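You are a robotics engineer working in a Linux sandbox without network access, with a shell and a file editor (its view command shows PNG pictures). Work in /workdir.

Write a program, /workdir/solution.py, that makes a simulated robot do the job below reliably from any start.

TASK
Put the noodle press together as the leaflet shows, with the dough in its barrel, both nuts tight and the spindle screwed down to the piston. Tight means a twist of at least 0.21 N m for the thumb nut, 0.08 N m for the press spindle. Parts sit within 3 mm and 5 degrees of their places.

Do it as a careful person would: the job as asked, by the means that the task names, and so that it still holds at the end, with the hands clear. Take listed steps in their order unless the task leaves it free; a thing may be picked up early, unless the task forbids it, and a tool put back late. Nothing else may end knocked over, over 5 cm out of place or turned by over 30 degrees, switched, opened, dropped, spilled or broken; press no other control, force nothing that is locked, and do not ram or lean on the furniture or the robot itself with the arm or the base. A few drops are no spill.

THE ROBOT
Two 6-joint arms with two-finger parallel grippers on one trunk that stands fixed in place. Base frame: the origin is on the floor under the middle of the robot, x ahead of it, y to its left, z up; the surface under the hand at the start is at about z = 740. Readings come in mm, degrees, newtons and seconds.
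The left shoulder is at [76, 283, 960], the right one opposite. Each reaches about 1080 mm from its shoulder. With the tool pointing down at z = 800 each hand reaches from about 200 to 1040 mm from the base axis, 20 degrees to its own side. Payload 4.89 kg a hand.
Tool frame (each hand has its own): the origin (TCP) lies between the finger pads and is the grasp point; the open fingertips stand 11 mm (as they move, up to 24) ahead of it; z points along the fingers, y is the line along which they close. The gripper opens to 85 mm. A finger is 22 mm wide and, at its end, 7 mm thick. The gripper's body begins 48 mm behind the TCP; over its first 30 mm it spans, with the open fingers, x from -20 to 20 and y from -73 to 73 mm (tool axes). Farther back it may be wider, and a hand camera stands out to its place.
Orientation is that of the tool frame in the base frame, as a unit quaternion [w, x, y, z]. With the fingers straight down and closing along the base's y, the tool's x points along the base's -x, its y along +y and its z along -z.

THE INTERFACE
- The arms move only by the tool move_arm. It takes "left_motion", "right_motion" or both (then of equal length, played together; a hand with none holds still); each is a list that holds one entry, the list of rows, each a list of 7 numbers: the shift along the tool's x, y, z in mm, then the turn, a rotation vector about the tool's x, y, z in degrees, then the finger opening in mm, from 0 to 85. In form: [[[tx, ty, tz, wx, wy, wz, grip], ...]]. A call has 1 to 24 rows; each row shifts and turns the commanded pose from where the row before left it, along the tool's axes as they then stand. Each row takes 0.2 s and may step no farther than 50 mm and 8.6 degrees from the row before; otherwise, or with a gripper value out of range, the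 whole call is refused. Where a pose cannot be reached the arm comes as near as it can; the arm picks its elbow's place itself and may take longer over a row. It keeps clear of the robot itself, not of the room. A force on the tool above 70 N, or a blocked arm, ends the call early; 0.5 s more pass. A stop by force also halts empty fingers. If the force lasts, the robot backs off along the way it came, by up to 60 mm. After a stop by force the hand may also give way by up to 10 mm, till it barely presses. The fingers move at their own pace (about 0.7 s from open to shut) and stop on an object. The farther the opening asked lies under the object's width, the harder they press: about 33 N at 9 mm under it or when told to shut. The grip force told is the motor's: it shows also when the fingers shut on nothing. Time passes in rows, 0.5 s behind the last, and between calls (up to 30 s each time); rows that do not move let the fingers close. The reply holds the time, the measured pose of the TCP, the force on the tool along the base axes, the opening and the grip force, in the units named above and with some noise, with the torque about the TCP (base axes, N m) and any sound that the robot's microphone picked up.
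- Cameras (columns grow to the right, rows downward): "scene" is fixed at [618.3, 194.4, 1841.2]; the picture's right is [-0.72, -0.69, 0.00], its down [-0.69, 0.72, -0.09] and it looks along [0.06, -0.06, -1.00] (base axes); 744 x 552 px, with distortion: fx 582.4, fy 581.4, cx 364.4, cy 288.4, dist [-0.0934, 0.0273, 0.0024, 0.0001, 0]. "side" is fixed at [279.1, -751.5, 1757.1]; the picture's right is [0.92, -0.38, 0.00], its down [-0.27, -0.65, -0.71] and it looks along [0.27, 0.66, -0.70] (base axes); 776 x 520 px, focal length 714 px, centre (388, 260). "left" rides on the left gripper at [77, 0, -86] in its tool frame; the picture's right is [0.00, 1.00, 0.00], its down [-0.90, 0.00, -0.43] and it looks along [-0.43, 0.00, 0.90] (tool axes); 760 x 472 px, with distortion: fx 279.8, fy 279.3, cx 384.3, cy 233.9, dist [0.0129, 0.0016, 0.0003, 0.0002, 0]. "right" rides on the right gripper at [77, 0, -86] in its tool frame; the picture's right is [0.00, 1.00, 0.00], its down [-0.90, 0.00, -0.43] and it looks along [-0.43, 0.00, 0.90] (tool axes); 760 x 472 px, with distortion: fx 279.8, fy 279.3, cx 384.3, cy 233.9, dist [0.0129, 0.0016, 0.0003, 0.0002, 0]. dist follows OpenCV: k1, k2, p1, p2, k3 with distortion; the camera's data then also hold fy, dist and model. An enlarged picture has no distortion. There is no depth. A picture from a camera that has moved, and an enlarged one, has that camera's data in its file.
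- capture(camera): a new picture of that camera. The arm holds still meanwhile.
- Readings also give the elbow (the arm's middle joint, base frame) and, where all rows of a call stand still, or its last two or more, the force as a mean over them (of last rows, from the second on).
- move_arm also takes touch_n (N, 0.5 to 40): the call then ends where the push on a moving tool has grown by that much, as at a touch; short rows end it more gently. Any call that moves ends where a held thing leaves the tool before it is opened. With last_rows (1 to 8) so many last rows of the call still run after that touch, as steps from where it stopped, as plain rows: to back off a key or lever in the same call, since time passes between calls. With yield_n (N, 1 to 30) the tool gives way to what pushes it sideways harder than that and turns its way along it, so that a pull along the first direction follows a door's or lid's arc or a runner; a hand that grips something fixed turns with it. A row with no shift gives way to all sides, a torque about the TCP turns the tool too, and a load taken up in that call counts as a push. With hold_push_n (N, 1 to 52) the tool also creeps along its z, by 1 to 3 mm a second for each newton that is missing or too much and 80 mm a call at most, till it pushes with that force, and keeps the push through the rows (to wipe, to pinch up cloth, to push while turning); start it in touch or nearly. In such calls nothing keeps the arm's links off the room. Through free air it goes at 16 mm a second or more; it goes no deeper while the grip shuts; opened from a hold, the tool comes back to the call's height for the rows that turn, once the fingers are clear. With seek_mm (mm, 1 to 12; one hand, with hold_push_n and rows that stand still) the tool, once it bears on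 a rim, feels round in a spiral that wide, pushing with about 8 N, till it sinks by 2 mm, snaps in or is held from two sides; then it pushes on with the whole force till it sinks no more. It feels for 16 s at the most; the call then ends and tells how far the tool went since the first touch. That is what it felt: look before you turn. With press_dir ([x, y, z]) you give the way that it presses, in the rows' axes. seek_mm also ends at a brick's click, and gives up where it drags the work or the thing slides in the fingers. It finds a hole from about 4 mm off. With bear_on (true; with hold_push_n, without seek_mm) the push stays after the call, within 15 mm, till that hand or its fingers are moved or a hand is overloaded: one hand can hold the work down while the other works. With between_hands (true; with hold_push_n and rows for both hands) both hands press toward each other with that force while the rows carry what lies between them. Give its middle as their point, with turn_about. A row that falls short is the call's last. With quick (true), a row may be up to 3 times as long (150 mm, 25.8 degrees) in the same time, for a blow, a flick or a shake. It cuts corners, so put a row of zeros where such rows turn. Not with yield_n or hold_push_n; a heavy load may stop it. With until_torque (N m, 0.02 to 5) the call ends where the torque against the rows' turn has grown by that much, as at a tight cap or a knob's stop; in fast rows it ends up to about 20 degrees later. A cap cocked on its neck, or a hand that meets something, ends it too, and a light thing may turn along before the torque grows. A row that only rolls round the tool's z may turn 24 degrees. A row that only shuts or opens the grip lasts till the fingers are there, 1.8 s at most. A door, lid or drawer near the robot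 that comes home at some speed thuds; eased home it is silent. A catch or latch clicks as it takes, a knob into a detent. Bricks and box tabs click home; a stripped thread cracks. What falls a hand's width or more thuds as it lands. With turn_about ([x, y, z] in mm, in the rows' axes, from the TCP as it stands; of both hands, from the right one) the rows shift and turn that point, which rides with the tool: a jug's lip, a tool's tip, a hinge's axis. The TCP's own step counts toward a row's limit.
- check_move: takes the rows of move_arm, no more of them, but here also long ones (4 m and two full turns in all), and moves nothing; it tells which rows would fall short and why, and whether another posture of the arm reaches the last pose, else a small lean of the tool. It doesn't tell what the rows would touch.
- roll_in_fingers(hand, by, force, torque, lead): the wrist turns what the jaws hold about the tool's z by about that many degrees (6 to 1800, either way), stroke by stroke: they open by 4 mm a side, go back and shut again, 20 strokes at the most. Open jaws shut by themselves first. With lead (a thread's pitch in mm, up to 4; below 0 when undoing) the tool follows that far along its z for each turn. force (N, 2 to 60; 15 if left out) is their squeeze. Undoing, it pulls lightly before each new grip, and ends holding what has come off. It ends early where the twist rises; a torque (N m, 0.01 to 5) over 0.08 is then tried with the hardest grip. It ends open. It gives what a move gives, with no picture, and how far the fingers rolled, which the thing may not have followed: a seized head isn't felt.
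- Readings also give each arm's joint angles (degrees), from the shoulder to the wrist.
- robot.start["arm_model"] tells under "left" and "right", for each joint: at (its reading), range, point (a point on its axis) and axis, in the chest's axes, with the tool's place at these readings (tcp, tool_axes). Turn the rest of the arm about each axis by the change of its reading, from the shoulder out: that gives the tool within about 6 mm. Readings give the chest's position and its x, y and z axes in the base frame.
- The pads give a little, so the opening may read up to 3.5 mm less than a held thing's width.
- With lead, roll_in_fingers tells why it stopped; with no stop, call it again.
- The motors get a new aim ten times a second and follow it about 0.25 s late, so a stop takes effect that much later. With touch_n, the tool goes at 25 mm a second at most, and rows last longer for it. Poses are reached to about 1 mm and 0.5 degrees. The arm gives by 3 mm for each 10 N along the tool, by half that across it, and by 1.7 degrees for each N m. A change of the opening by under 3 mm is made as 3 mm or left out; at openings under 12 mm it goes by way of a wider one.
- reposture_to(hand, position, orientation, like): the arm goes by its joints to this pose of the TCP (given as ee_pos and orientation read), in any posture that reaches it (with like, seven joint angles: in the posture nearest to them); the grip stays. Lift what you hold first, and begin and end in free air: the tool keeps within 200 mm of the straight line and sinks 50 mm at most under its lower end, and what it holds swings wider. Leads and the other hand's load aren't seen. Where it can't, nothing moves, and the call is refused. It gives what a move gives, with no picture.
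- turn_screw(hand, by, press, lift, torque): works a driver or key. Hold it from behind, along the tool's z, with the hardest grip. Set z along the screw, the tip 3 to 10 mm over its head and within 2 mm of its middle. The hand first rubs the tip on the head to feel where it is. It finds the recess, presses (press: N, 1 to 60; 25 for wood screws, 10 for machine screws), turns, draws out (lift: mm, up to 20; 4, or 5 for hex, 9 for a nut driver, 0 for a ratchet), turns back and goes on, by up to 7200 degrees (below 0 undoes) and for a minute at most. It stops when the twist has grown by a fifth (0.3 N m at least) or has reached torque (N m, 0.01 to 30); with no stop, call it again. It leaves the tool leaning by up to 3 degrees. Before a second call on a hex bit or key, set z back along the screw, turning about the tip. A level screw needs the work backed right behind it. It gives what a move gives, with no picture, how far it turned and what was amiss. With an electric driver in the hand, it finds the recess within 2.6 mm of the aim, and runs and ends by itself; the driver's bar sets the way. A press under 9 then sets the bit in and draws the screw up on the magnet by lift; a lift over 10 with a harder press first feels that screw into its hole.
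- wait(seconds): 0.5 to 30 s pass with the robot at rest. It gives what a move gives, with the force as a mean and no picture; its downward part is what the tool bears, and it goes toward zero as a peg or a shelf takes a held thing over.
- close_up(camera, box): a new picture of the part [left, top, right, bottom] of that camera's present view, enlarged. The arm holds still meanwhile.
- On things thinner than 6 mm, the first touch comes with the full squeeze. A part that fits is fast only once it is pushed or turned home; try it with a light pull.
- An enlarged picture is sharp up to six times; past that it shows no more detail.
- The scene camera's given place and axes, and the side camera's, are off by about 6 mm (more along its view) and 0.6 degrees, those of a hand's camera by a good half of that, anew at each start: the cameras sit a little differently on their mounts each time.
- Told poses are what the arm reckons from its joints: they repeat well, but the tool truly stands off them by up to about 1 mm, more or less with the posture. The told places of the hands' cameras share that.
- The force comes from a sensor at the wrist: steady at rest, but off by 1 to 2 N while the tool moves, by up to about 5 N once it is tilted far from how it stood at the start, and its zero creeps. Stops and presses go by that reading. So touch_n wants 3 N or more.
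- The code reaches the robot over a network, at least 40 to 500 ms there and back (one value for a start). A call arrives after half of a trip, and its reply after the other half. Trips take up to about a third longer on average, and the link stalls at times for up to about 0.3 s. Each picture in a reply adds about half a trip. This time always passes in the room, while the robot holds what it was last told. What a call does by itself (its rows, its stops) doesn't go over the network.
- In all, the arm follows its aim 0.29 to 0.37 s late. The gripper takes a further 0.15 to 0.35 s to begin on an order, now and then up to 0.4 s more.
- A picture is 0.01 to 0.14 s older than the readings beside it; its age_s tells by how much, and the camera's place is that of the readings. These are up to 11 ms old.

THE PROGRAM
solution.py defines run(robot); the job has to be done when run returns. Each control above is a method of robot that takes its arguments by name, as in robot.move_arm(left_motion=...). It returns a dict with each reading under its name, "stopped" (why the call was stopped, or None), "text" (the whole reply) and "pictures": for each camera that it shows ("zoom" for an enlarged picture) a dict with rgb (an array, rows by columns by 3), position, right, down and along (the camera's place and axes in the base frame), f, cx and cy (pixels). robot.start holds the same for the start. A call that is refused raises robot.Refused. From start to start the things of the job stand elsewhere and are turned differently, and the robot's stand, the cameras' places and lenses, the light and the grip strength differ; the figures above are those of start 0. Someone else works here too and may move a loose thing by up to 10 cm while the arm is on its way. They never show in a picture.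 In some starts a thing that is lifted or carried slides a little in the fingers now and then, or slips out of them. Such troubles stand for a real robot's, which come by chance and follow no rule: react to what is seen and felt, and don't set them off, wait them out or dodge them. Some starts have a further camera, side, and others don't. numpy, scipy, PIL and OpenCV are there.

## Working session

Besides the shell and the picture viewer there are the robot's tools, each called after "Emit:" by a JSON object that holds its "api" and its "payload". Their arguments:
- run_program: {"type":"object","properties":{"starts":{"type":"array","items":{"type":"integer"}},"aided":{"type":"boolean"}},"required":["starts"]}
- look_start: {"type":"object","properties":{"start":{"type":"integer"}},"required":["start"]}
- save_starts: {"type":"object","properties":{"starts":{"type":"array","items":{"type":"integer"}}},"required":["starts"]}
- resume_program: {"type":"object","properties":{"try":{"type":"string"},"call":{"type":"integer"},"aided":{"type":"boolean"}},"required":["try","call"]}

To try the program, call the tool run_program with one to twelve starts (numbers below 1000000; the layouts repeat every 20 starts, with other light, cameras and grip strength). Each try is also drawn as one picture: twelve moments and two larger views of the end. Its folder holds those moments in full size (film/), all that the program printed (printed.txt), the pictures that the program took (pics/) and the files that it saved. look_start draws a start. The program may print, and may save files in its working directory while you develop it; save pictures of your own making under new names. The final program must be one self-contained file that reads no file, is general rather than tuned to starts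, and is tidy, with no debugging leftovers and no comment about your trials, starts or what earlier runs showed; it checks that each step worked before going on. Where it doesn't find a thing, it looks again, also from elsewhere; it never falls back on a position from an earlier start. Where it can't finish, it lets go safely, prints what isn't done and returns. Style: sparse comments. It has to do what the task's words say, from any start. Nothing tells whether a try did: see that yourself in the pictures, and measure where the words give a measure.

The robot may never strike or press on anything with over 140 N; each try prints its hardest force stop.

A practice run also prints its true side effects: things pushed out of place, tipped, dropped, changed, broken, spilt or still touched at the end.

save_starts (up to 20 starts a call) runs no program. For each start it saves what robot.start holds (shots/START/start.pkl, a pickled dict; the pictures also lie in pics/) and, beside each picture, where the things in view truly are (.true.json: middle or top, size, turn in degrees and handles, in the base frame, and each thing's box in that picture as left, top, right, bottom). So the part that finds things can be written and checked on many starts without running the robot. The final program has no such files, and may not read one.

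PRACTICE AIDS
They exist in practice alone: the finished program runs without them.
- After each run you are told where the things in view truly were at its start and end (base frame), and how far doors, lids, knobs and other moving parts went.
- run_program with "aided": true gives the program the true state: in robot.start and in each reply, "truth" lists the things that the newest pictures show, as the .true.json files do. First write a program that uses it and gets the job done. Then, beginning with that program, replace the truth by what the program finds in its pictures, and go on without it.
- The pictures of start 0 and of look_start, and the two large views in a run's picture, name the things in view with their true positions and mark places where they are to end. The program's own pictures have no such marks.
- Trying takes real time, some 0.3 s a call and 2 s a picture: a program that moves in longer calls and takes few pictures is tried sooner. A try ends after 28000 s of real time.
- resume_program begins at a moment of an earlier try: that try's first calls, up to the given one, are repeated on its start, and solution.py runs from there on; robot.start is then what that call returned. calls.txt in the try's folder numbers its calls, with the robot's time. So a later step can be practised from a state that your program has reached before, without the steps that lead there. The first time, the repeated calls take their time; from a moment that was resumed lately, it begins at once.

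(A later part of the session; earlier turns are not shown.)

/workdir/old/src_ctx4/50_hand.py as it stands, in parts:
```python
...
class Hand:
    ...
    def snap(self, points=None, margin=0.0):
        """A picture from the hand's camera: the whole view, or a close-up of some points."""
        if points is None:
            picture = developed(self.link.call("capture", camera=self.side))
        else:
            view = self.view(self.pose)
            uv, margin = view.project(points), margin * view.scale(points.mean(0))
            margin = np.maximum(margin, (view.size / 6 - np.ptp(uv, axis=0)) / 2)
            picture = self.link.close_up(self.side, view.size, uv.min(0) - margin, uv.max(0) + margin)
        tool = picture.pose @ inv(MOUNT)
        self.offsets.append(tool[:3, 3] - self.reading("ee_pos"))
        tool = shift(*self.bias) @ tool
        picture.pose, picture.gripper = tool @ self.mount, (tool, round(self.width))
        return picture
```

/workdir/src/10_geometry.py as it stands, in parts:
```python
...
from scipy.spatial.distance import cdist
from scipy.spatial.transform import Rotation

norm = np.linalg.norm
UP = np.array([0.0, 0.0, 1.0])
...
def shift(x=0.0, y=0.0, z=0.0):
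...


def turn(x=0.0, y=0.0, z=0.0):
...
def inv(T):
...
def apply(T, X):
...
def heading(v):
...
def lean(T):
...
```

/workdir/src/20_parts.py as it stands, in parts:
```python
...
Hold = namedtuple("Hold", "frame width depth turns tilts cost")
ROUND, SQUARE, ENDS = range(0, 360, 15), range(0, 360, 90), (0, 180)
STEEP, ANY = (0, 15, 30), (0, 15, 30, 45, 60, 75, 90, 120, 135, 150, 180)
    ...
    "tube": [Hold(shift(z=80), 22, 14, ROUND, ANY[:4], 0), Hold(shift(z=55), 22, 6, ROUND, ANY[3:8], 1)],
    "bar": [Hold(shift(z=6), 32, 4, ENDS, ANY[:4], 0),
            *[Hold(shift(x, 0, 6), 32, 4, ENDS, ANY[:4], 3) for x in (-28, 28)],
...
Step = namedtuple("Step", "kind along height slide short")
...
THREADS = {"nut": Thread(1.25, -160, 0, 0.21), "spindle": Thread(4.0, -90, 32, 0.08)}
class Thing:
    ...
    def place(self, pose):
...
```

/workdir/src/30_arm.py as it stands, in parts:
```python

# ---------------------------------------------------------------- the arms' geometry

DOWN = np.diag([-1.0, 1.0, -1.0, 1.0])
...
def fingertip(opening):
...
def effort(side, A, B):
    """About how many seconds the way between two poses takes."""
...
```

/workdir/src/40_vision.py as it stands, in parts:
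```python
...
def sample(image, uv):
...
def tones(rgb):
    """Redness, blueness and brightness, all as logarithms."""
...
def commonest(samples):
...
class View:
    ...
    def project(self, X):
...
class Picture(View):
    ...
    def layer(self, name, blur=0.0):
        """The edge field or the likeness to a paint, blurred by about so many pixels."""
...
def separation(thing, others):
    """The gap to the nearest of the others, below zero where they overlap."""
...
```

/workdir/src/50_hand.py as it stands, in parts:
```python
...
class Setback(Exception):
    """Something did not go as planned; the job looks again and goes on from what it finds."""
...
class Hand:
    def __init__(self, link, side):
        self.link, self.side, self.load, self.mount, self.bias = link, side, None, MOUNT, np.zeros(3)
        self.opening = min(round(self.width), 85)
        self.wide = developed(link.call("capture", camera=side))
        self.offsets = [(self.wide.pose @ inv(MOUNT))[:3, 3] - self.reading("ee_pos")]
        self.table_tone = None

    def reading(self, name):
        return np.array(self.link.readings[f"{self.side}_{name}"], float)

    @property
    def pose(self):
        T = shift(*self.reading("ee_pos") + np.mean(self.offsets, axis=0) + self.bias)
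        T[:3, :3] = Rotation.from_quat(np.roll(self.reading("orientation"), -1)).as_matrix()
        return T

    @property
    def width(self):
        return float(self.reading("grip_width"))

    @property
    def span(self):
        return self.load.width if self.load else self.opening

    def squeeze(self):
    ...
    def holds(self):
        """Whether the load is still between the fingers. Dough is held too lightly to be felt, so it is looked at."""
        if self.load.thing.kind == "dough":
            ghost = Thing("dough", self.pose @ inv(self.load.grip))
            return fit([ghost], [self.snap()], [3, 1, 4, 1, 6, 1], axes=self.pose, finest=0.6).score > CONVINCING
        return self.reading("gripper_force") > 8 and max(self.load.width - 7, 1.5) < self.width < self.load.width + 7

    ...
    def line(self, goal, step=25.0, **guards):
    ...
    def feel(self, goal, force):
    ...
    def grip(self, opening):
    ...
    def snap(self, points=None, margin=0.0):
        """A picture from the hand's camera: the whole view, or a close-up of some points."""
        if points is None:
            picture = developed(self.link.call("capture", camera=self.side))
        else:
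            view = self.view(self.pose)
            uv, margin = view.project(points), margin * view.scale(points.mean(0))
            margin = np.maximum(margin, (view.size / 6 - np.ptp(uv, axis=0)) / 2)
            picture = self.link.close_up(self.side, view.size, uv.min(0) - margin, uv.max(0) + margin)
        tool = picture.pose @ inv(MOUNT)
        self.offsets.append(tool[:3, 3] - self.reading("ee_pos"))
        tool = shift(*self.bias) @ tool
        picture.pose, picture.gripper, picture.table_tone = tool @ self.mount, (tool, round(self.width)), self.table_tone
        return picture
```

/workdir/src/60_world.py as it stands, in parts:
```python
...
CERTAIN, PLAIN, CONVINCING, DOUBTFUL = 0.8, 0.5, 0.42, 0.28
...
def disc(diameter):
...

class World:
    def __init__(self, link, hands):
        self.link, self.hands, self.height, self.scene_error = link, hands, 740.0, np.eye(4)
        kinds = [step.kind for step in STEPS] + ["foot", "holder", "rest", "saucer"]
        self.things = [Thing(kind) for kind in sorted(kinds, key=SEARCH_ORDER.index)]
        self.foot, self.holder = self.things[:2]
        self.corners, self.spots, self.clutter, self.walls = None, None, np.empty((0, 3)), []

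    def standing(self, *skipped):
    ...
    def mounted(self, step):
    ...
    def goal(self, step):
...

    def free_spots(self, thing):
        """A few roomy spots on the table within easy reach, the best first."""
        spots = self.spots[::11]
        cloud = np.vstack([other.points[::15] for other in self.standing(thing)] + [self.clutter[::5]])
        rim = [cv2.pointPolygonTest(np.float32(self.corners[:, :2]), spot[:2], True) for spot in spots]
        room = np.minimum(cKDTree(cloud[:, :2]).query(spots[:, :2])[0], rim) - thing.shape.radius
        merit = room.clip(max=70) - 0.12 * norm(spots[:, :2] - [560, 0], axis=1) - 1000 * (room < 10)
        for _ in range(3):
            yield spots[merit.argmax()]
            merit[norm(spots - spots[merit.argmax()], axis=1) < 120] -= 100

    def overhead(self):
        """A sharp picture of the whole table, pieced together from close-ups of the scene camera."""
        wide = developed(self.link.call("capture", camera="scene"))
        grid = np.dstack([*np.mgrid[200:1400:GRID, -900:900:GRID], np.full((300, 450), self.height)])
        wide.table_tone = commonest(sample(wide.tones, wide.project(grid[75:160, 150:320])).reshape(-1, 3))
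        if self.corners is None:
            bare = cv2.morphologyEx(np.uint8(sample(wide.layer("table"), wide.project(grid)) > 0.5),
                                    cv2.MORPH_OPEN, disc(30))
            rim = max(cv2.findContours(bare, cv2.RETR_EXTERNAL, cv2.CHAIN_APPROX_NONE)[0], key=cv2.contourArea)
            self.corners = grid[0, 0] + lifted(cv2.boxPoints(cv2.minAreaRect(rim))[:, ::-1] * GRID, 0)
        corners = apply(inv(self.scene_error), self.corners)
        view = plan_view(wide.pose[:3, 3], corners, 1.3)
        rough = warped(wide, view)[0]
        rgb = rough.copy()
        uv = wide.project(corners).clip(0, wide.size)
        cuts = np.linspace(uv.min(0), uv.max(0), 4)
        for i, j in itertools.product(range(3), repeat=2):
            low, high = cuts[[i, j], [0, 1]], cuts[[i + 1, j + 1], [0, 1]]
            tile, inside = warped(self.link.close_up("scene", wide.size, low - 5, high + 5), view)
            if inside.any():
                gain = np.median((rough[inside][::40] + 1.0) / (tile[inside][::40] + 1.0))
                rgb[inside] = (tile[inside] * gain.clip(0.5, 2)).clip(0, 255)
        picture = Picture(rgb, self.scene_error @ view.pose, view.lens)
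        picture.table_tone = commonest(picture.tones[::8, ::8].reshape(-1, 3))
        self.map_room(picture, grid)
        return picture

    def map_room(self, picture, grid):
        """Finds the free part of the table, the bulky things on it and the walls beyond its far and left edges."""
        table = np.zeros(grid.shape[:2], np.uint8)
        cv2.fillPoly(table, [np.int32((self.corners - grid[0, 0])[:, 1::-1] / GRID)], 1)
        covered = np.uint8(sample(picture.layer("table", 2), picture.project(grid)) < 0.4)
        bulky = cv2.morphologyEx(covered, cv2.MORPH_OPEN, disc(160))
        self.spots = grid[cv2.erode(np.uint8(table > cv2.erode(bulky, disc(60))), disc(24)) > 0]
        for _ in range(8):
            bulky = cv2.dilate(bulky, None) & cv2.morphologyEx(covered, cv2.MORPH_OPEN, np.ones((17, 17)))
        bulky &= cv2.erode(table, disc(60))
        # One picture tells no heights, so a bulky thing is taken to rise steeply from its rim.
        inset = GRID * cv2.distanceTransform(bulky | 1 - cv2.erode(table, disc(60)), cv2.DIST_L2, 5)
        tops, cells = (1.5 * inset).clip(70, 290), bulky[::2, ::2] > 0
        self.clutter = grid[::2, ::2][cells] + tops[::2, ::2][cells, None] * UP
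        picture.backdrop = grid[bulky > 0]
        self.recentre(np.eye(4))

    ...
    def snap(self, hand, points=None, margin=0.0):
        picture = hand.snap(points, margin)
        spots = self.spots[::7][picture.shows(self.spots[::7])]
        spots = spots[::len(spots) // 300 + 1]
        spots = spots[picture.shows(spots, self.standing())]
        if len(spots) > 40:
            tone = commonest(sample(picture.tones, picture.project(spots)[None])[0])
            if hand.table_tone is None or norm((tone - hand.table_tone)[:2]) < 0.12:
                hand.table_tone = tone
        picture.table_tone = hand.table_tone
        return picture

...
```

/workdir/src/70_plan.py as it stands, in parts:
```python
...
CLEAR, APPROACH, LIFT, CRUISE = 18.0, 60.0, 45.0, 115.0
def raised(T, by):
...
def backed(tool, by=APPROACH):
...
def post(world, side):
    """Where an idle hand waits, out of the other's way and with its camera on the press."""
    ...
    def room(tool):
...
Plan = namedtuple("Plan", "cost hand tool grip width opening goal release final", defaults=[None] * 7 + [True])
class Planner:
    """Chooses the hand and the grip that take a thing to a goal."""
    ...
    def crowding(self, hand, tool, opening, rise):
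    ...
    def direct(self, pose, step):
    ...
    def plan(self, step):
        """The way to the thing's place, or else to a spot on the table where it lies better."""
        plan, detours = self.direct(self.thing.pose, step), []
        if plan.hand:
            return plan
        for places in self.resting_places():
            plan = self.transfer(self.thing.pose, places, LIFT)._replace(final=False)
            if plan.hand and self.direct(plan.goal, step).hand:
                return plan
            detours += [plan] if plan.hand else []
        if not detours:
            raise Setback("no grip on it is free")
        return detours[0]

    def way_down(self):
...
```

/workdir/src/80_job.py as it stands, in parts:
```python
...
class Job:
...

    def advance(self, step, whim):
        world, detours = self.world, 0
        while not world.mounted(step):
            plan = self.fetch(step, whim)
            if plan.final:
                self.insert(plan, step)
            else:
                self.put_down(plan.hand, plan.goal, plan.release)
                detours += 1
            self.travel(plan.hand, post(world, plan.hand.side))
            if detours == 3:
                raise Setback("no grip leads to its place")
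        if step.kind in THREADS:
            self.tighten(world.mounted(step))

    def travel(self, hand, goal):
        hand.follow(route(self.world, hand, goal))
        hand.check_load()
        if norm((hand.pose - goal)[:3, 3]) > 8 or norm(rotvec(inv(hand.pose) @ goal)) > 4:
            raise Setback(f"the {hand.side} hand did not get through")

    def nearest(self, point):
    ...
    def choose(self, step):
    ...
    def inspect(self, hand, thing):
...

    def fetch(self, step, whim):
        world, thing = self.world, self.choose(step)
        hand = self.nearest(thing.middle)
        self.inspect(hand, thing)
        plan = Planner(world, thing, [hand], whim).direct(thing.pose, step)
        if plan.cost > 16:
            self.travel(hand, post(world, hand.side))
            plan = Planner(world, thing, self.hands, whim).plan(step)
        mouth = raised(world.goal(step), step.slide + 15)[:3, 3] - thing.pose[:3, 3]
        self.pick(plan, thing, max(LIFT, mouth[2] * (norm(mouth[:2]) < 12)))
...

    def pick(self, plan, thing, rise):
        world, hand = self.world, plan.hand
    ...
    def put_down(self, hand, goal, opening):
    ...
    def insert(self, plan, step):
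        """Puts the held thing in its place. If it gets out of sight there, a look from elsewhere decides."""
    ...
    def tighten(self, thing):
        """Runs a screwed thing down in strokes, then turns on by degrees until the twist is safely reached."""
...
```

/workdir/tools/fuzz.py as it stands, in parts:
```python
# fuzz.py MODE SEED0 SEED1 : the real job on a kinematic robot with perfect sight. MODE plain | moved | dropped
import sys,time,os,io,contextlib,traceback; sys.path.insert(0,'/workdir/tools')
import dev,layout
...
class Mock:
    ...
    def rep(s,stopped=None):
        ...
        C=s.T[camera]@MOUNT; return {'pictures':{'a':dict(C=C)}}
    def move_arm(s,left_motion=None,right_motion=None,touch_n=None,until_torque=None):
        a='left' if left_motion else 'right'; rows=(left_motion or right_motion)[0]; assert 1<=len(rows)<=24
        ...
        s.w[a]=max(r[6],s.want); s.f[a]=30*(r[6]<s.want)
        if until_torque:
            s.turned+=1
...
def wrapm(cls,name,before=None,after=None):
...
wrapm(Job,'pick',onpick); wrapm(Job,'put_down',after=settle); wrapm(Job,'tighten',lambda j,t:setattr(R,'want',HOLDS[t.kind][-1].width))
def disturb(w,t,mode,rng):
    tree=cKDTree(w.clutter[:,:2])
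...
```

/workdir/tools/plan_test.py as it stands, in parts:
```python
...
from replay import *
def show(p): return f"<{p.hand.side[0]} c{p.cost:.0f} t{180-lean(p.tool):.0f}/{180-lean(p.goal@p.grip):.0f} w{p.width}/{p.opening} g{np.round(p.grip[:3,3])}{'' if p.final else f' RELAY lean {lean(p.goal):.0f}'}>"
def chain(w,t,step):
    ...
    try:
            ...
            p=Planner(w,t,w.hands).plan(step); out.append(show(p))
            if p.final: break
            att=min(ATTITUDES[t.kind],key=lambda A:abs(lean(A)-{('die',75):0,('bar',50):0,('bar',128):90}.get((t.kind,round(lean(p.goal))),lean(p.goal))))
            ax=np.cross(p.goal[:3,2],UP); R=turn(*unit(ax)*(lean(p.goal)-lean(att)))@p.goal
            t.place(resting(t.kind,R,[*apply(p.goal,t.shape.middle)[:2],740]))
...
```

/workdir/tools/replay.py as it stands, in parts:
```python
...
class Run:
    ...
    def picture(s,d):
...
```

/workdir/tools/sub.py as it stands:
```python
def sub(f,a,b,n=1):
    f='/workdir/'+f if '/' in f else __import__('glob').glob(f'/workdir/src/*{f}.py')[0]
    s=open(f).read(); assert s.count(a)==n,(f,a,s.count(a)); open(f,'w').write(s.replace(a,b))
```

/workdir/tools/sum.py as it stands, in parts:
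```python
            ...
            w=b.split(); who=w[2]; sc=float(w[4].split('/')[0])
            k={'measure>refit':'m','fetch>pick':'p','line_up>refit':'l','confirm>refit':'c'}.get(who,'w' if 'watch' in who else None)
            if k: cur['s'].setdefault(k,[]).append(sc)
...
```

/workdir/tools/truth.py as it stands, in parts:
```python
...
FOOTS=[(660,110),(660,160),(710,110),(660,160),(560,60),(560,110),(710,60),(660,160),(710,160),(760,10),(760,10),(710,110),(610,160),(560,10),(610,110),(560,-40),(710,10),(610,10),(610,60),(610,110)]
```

```bash
cd /workdir; cat > /tmp/e.py <<'E'
import sys; sys.path.insert(0,'/workdir/tools')
from sub import sub
sub('hand','''        self.table_tone = None
''','''        self.table_tones = [commonest(self.wide.tones[::8, ::8].reshape(-1, 3))]
''')
sub('hand','''    @property
    def span(self):''','''    @property
    def table_tone(self):
        usual, latest = np.median(self.table_tones, axis=0), self.table_tones[-1]
        return usual if len(self.table_tones) > 3 and norm((latest - usual)[:2]) > 0.05 else latest

    @property
    def span(self):''')
sub('hand','''        picture.pose, picture.gripper, picture.table_tone = tool @ self.mount, (tool, round(self.width)), self.table_tone
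''','''        picture.pose, picture.gripper = tool @ self.mount, (tool, round(self.width))
        picture.table_tone = self.table_tone
''')
sub('hand','finest=0.6).score > CONVINCING','finest=0.6).score > DOUBTFUL')
sub('world','''            tone = commonest(sample(picture.tones, picture.project(spots)[None])[0])
            if hand.table_tone is None or norm((tone - hand.table_tone)[:2]) < 0.12:
                hand.table_tone = tone
        picture.table_tone = hand.table_tone
''','''            hand.table_tones.append(commonest(sample(picture.tones, picture.project(spots)[None])[0]))
            picture.table_tone = hand.table_tone
''')
s=open('/workdir/src/60_world.py').read()
i=s.index("        # One picture tells no heights"); j=s.index("        picture.backdrop = grid[bulky")
s=s[:i]+'''        count, labels = cv2.connectedComponents(bulky[::2, ::2])
        self.clutter = np.vstack([self.spots[:0]] + [relief(picture, grid[::2, ::2][labels == k]) for k in range(1, count)])
'''+s[j:]
s=s.replace('''class World:''','''def relief(picture, cells):
    """The top of a bulky thing that hides these cells of the table. The pale leaflet leans back from its near edge."""
    if sample(picture.layer("light"), picture.project(cells)[None]).mean() < 0.4 or len(cells) < 500:
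        return cells + 70 * UP
    edge, eye = cells[np.unique(cells[:, 1], return_index=True)[1]], picture.pose[:3, 3]
    normal = apply(turn(z=-heading([1, siegelslopes(edge[:, 0], edge[:, 1])[0]])) @ turn(y=-56), UP)
    return eye + (cells - eye) * (np.median((edge - eye) @ normal) + 10) / ((cells - eye) @ normal)[:, None]


class World:''')
open('/workdir/src/60_world.py','w').write(s)
sub('geometry','import Rotation\n','import Rotation\nfrom scipy.stats import siegelslopes\n')
sub('parts','Hold(shift(z=6), 32, 4, ENDS, ANY[:4], 0)','Hold(shift(z=6), 32, 4, ENDS, (*ANY[:4], 180), 0)')
sub('plan','''        if not detours:
            raise Setback("no grip on it is free")
        return detours[0]
''','''        return detours[0] if detours else self.drag()

    def drag(self):
        """Where shut fingertips can bear on a hemmed-in thing, and where they can slide it to have more room."""
        world, thing, others = self.world, self.thing, self.world.standing(self.thing)
        cloud = cKDTree(np.vstack([other.points for other in others] + [world.clutter])[:, :2])
        crest = thing.points[thing.points[:, 2] > thing.points[:, 2].max() - 1]
        top, least = min(crest, key=lambda point: norm(point - thing.middle)), min(separation(thing, others) - 1, 3)
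        ways = [apply(turn(z=angle), [length, 0, 0]) for angle in range(0, 360, 15) for length in (25, 50, 75)]
        for way in sorted(ways, key=lambda way: np.exp(-cloud.query((thing.points + way)[::9, :2])[0] / 20).sum()):
            ghosts = [Thing(thing.kind, shift(*share * way) @ thing.pose) for share in np.linspace(0.15, 1, 7)]
            if world.inset(ghosts[-1].middle) > 50 and all(separation(ghost, others) > least for ghost in ghosts):
                tools = [shift(*top) @ turn(z=yaw) @ backed(DOWN, fingertip(0)) for yaw in range(0, 360, 30)]
                plans = [Plan(self.crowding(hand, tool, 0, 0) + self.crowding(hand, shift(*way) @ tool, 0, 0)
                              + effort(hand.side, hand.pose, tool), hand, tool, goal=ghosts[-1].pose, final=False)
                         for hand in self.hands for tool in tools]
                if (best := min(plans, key=lambda plan: plan.cost)).cost < np.inf:
                    return best
        raise Setback("the fingers cannot get at it")
''')
sub('world','''        rim = [cv2.pointPolygonTest(np.float32(self.corners[:, :2]), spot[:2], True) for spot in spots]
''','''        rim = [self.inset(spot) for spot in spots]
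''')
sub('world','''    def free_spots(''','''    def inset(self, point):
        return cv2.pointPolygonTest(np.float32(self.corners[:, :2]), point[:2], True)

    def free_spots(''')
s=open('/workdir/src/80_job.py').read()
def cut(a,b,new):
    global s
    i=s.index(a); j=s.index(b,i) if b else len(s); s=s[:i]+new+s[j:]
cut('    def advance','    def travel','''    def advance(self, step, whim):
        world, rounds = self.world, itertools.count()
        while not world.mounted(step):
            if next(rounds) == 4:
                raise Setback("no grip leads to its place")
            thing = self.choose(step)
            plan = self.study(thing, step, whim)
            if plan.grip is None:
                self.drag(plan, thing)
            else:
                mouth = raised(world.goal(step), step.slide + 15)[:3, 3] - thing.pose[:3, 3]
                self.pick(plan, thing, max(LIFT, mouth[2] * (norm(mouth[:2]) < 12)))
                if plan.final:
                    self.insert(plan, step)
                else:
                    self.put_down(plan.hand, plan.goal, plan.release)
            self.travel(plan.hand, post(world, plan.hand.side))
        if step.kind in THREADS:
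            self.tighten(world.mounted(step))

''')
cut('    def fetch','    def pick','''    def study(self, thing, step, whim):
        world, hand = self.world, self.nearest(thing.middle)
        self.inspect(hand, thing)
        plan = Planner(world, thing, [hand], whim).direct(thing.pose, step)
        if plan.cost < 16:
            return plan
        self.travel(hand, post(world, hand.side))
        return Planner(world, thing, self.hands, whim).plan(step)

    def drag(self, plan, thing):
        hand = plan.hand
        hand.grip(0)
        self.travel(hand, backed(plan.tool))
        if hand.feel(backed(plan.tool, -5), 4) and (hand.pose - plan.tool)[2, 3] < 5:
            hand.line(plan.goal @ inv(thing.pose) @ hand.pose, 4.0, hold_push_n=7)
            thing.place(plan.goal)
        thing.strayed = True
        hand.line(backed(hand.pose), 15.0)

''')
open('/workdir/src/80_job.py','w').write(s)
sub('tools/fuzz.py','until_torque=None):','until_torque=None,hold_push_n=None):')
sub('tools/fuzz.py','''        if until_torque:''','''        if touch_n and r[6]==0 and s.dragging: return s.rep('touch')
        if until_torque:''')
sub('tools/fuzz.py','want=0\n','want=0; dragging=False\n')
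sub('tools/fuzz.py',"def disturb(","wrapm(Job,'drag',lambda *a:(setattr(R,'dragging',True),out.append(f'DRAG{len(out)}')),lambda *a:setattr(R,'dragging',False))\ndef disturb(")
sub('tools/plan_test.py','def show(p): return f','def show(p): return "DRAG" if p.grip is None else f')
sub('tools/plan_test.py','            if p.final: break\n','            if p.final: break\n            if p.grip is None: t.place(p.goal); continue\n')
sub('tools/sum.py',"'fetch>pick'","'advance>pick'"); sub('tools/sum.py',"'measure>refit'","'settled>refit'")
E
python3 /tmp/e.py; tools/build.sh; cat > /tmp/a.py <<'E'
import sys; sys.path.insert(0,'/workdir/tools')
from layout import *
import dev
L={4:(326,-12,-92),5:(324,86,-94),11:(320,43,-90),18:(319,0,-90),6:(286,22,-91),8:(334,7,-92),10:(237,-69,-89),13:(261,11,-89),9:(319,4,-88),15:(321,-6,-86),17:(299,34,-98),12:(304,53,-86)}
r0=dev.relief
def spy(p,c): print(f'  [{len(c)} {sample(p.layer("light"), p.project(c)[None]).mean():.2f}]',end=''); return r0(p,c)
dev.relief=spy
for S in range(20,40):
    os.remove(f'/workdir/old/layout{S}.pkl'); w=world(S); s=S%20
    if s in L:
        X=apply(inv(shift(FOOTS[s][0]+L[s][0],FOOTS[s][1]+L[s][1],740)@turn(z=L[s][2]+90)@shift(-96.5)@turn(y=-55)),w.clutter[np.abs(w.clutter[:,2]-810)>1e-3])
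        print(S,X.min(0).round(),X.max(0).round())
    else: print(S)
E
OMP_NUM_THREADS=1 python3 /tmp/a.py
```

```text
1874 solution.py
  [1354 0.83]  [486 0.16]20
  [1389 0.84]  [475 0.15]21
  [1579 0.84]  [453 0.18]22
  [1649 0.80]  [498 0.16]23
  [1325 0.85]  [478 0.22]24 [   3. -214.   -2.] [184. 213.  10.]
  [2203 0.51]  [485 0.16]25 [-182. -218.    3.] [293. 525.  17.]
  [1745 0.82]  [483 0.19]26 [   4. -215.    7.] [216. 210.  18.]
  [1623 0.81]  [489 0.16]27
  [478 0.16]  [1300 0.85]28 [   4. -211.    4.] [177. 211.  18.]
  [473 0.17]  [1409 0.85]29 [   7. -209.    6.] [189. 215.  13.]
  [2072 0.84]  [488 0.18]  [36 0.00]30 [   8. -217.    4.] [262. 217.  11.]
  [777 0.00]  [1444 0.84]31 [  14. -205.    8.] [263. 217.  13.]
  [1556 0.83]  [482 0.16]32 [   3. -212.    4.] [207. 216.   9.]
  [1487 0.85]  [521 0.13]33 [  -9. -211.   17.] [283. 219.  35.]
  [475 0.16]  [1353 0.84]34
  [1360 0.85]  [474 0.20]35 [   2. -211.    4.] [193. 211.  10.]
  [1372 0.86]  [482 0.22]36
  [645 0.00]  [1573 0.85]37 [   7. -212.    4.] [294. 220.  11.]
  [1431 0.85]  [475 0.18]38 [   7. -212.    7.] [183. 214.  12.]
  [1536 0.83]  [483 0.22]39
```

```bash
cd /workdir; cat > /tmp/e.py <<'E'
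import sys; sys.path.insert(0,'/workdir/tools')
from sub import sub
s=open('/workdir/src/60_world.py').read()
i=s.index("        count, labels = cv2.conn"); j=s.index("        picture.backdrop = grid[bulky")
s=s[:i]+'''        pale = cv2.morphologyEx(bulky & (sample(picture.layer("light", 2), uv) > 0.5), cv2.MORPH_CLOSE, None)
        sheet = cv2.fillConvexPoly(0 * pale, cv2.convexHull(largest(pale)), 1) if pale.any() else pale
        cells = grid[::2, ::2]
        self.clutter = cells[(bulky > cv2.dilate(sheet, disc(40)))[::2, ::2]] + 70 * UP
        if sheet.sum() > 1500:
            self.clutter = np.vstack([self.clutter, leaflet(cells[sheet[::2, ::2] > 0], picture.pose[:3, 3])])
'''+s[j:]
i=s.index("def relief("); j=s.index("    normal = apply(turn(z=-heading")
s=s[:i]+'''def largest(mask):
    return max(cv2.findContours(mask, cv2.RETR_EXTERNAL, cv2.CHAIN_APPROX_NONE)[0], key=cv2.contourArea)


def leaflet(cells, eye):
    """Points on the leaflet that hides these cells of the table; it leans back from its near edge."""
    edge = cells[np.unique(cells[:, 1], return_index=True)[1]]
'''+s[j:]
s=s.replace('''            rim = max(cv2.findContours(bare, cv2.RETR_EXTERNAL, cv2.CHAIN_APPROX_NONE)[0], key=cv2.contourArea)
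''','').replace('cv2.minAreaRect(rim)','cv2.minAreaRect(largest(bare))')
s=s.replace('''        table = np.zeros(grid.shape[:2], np.uint8)
''','''        table, uv = np.zeros(grid.shape[:2], np.uint8), picture.project(grid)
''').replace('picture.layer("table", 2), picture.project(grid))','picture.layer("table", 2), uv)')
open('/workdir/src/60_world.py','w').write(s)
E
python3 /tmp/e.py; sed -i '/^r0=dev/,/^dev.relief/d' /tmp/a.py; sed -i 's/else: print(S)/else: print(S,len(w.clutter),w.clutter[:,2].max().round())/' /tmp/a.py; export OMP_NUM_THREADS=1; python3 /tmp/a.py; cat > tools/refail.py <<'E'
import sys; sys.path.insert(0,'/workdir/tools')
from layout import *
def failed(f):
    d=pickle.load(open(f,'rb')); w=world(d['S'])
    for t,p,s in zip(w.things,d['poses'],d['steps']): t.place(p); t.step=s and Step(*s)
    return w,w.things[d['k']],Step(*d['step'])
if __name__=='__main__':
    for f in sys.argv[1:]:
        w,t,s=failed(f); print(f[10:],t.kind,round(lean(t.pose)),chain(w,t,s),flush=True)
E
python3 tools/refail.py /tmp/fail_*.pkl | sed 's/ g\[[^]]*\]//g' | cut -c1-200
```

```text
20 1872 896.0
21 1876 903.0
22 2047 925.0
23 2154 915.0
24 [   3. -215.   -2.] [184. 214.  10.]
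25 [   8. -217.    5.] [296. 211.  12.]
26 [   4. -215.    7.] [216. 211.  18.]
27 2128 949.0
28 [   4. -213.    4.] [177. 212.  18.]
29 [   7. -210.    6.] [189. 215.  13.]
30 [   8. -219.    4.] [262. 219.  11.]
31 [  14. -205.    8.] [264. 217.  13.]
32 [   3. -212.    5.] [207. 216.  11.]
33 [ -10. -211.   19.] [285. 219.  36.]
34 1850 947.0
35 [   2. -212.    5.] [193. 212.  11.]
36 1881 894.0
37 [   6. -214.    5.] [296. 220.  12.]
38 [   7. -213.    7.] [183. 214.  12.]
39 2032 910.0
dropped_0_10.pkl bar 172 DRAG DRAG DRAG DRAG 9s
dropped_10_10.pkl bar 172 DRAG DRAG DRAG DRAG 11s
dropped_11_10.pkl bar 172 DRAG DRAG FAIL the fingers cannot get at it 9s
dropped_13_3.pkl plate 0 DRAG DRAG DRAG DRAG 3s
dropped_14_10.pkl bar 172 DRAG DRAG DRAG DRAG 12s
dropped_14_2.pkl column 90 DRAG <r c14 t30/60 w18/36> 4s
dropped_15_13.pkl spindle 90 <r c9 t20/70 w14/32> 1s
dropped_16_10.pkl bar 172 FAIL the fingers cannot get at it 9s
dropped_18_10.pkl bar 172 DRAG DRAG DRAG DRAG 11s
dropped_19_3.pkl plate 0 FAIL the fingers cannot get at it 0s
dropped_2_3.pkl plate 0 DRAG DRAG <l c12 t0/0 w11/29> 2s
dropped_4_10.pkl bar 172 DRAG DRAG DRAG DRAG 11s
dropped_5_10.pkl bar 172 DRAG DRAG DRAG DRAG 11s
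dropped_6_10.pkl bar 172 DRAG DRAG DRAG DRAG 10s
dropped_9_10.pkl bar 172 DRAG DRAG DRAG DRAG 10s
dropped_9_2.pkl column 90 DRAG <l c17 t30/60 w18/36> 3s
moved_22_10.pkl bar 0 DRAG <l c8 t0/0 w32/50> 15s
moved_26_13.pkl spindle 90 FAIL the fingers cannot get at it 2s
moved_2_10.pkl bar 0 DRAG <l c7 t0/0 w32/50> 16s
```

```bash
cd /workdir && ls; wc -l src/*; cat tools/build.sh
```

```text
exp
old
pics
runs
shots
solution.py
src
start0
tools
view
  261 src/10_geometry.py
  132 src/20_parts.py
  108 src/30_arm.py
  289 src/40_vision.py
  148 src/50_hand.py
  281 src/60_world.py
  211 src/70_plan.py
  370 src/80_job.py
 1800 total
#!/bin/bash
# tools/build.sh [final | extra files...]
cd /workdir
if [ "$1" = final ]; then cat src/*.py > solution.py; else cat src/*.py exp/probe.py "$@" > solution.py; fi
python3 -c "import solution" && rm -rf __pycache__ && wc -l solution.py
```

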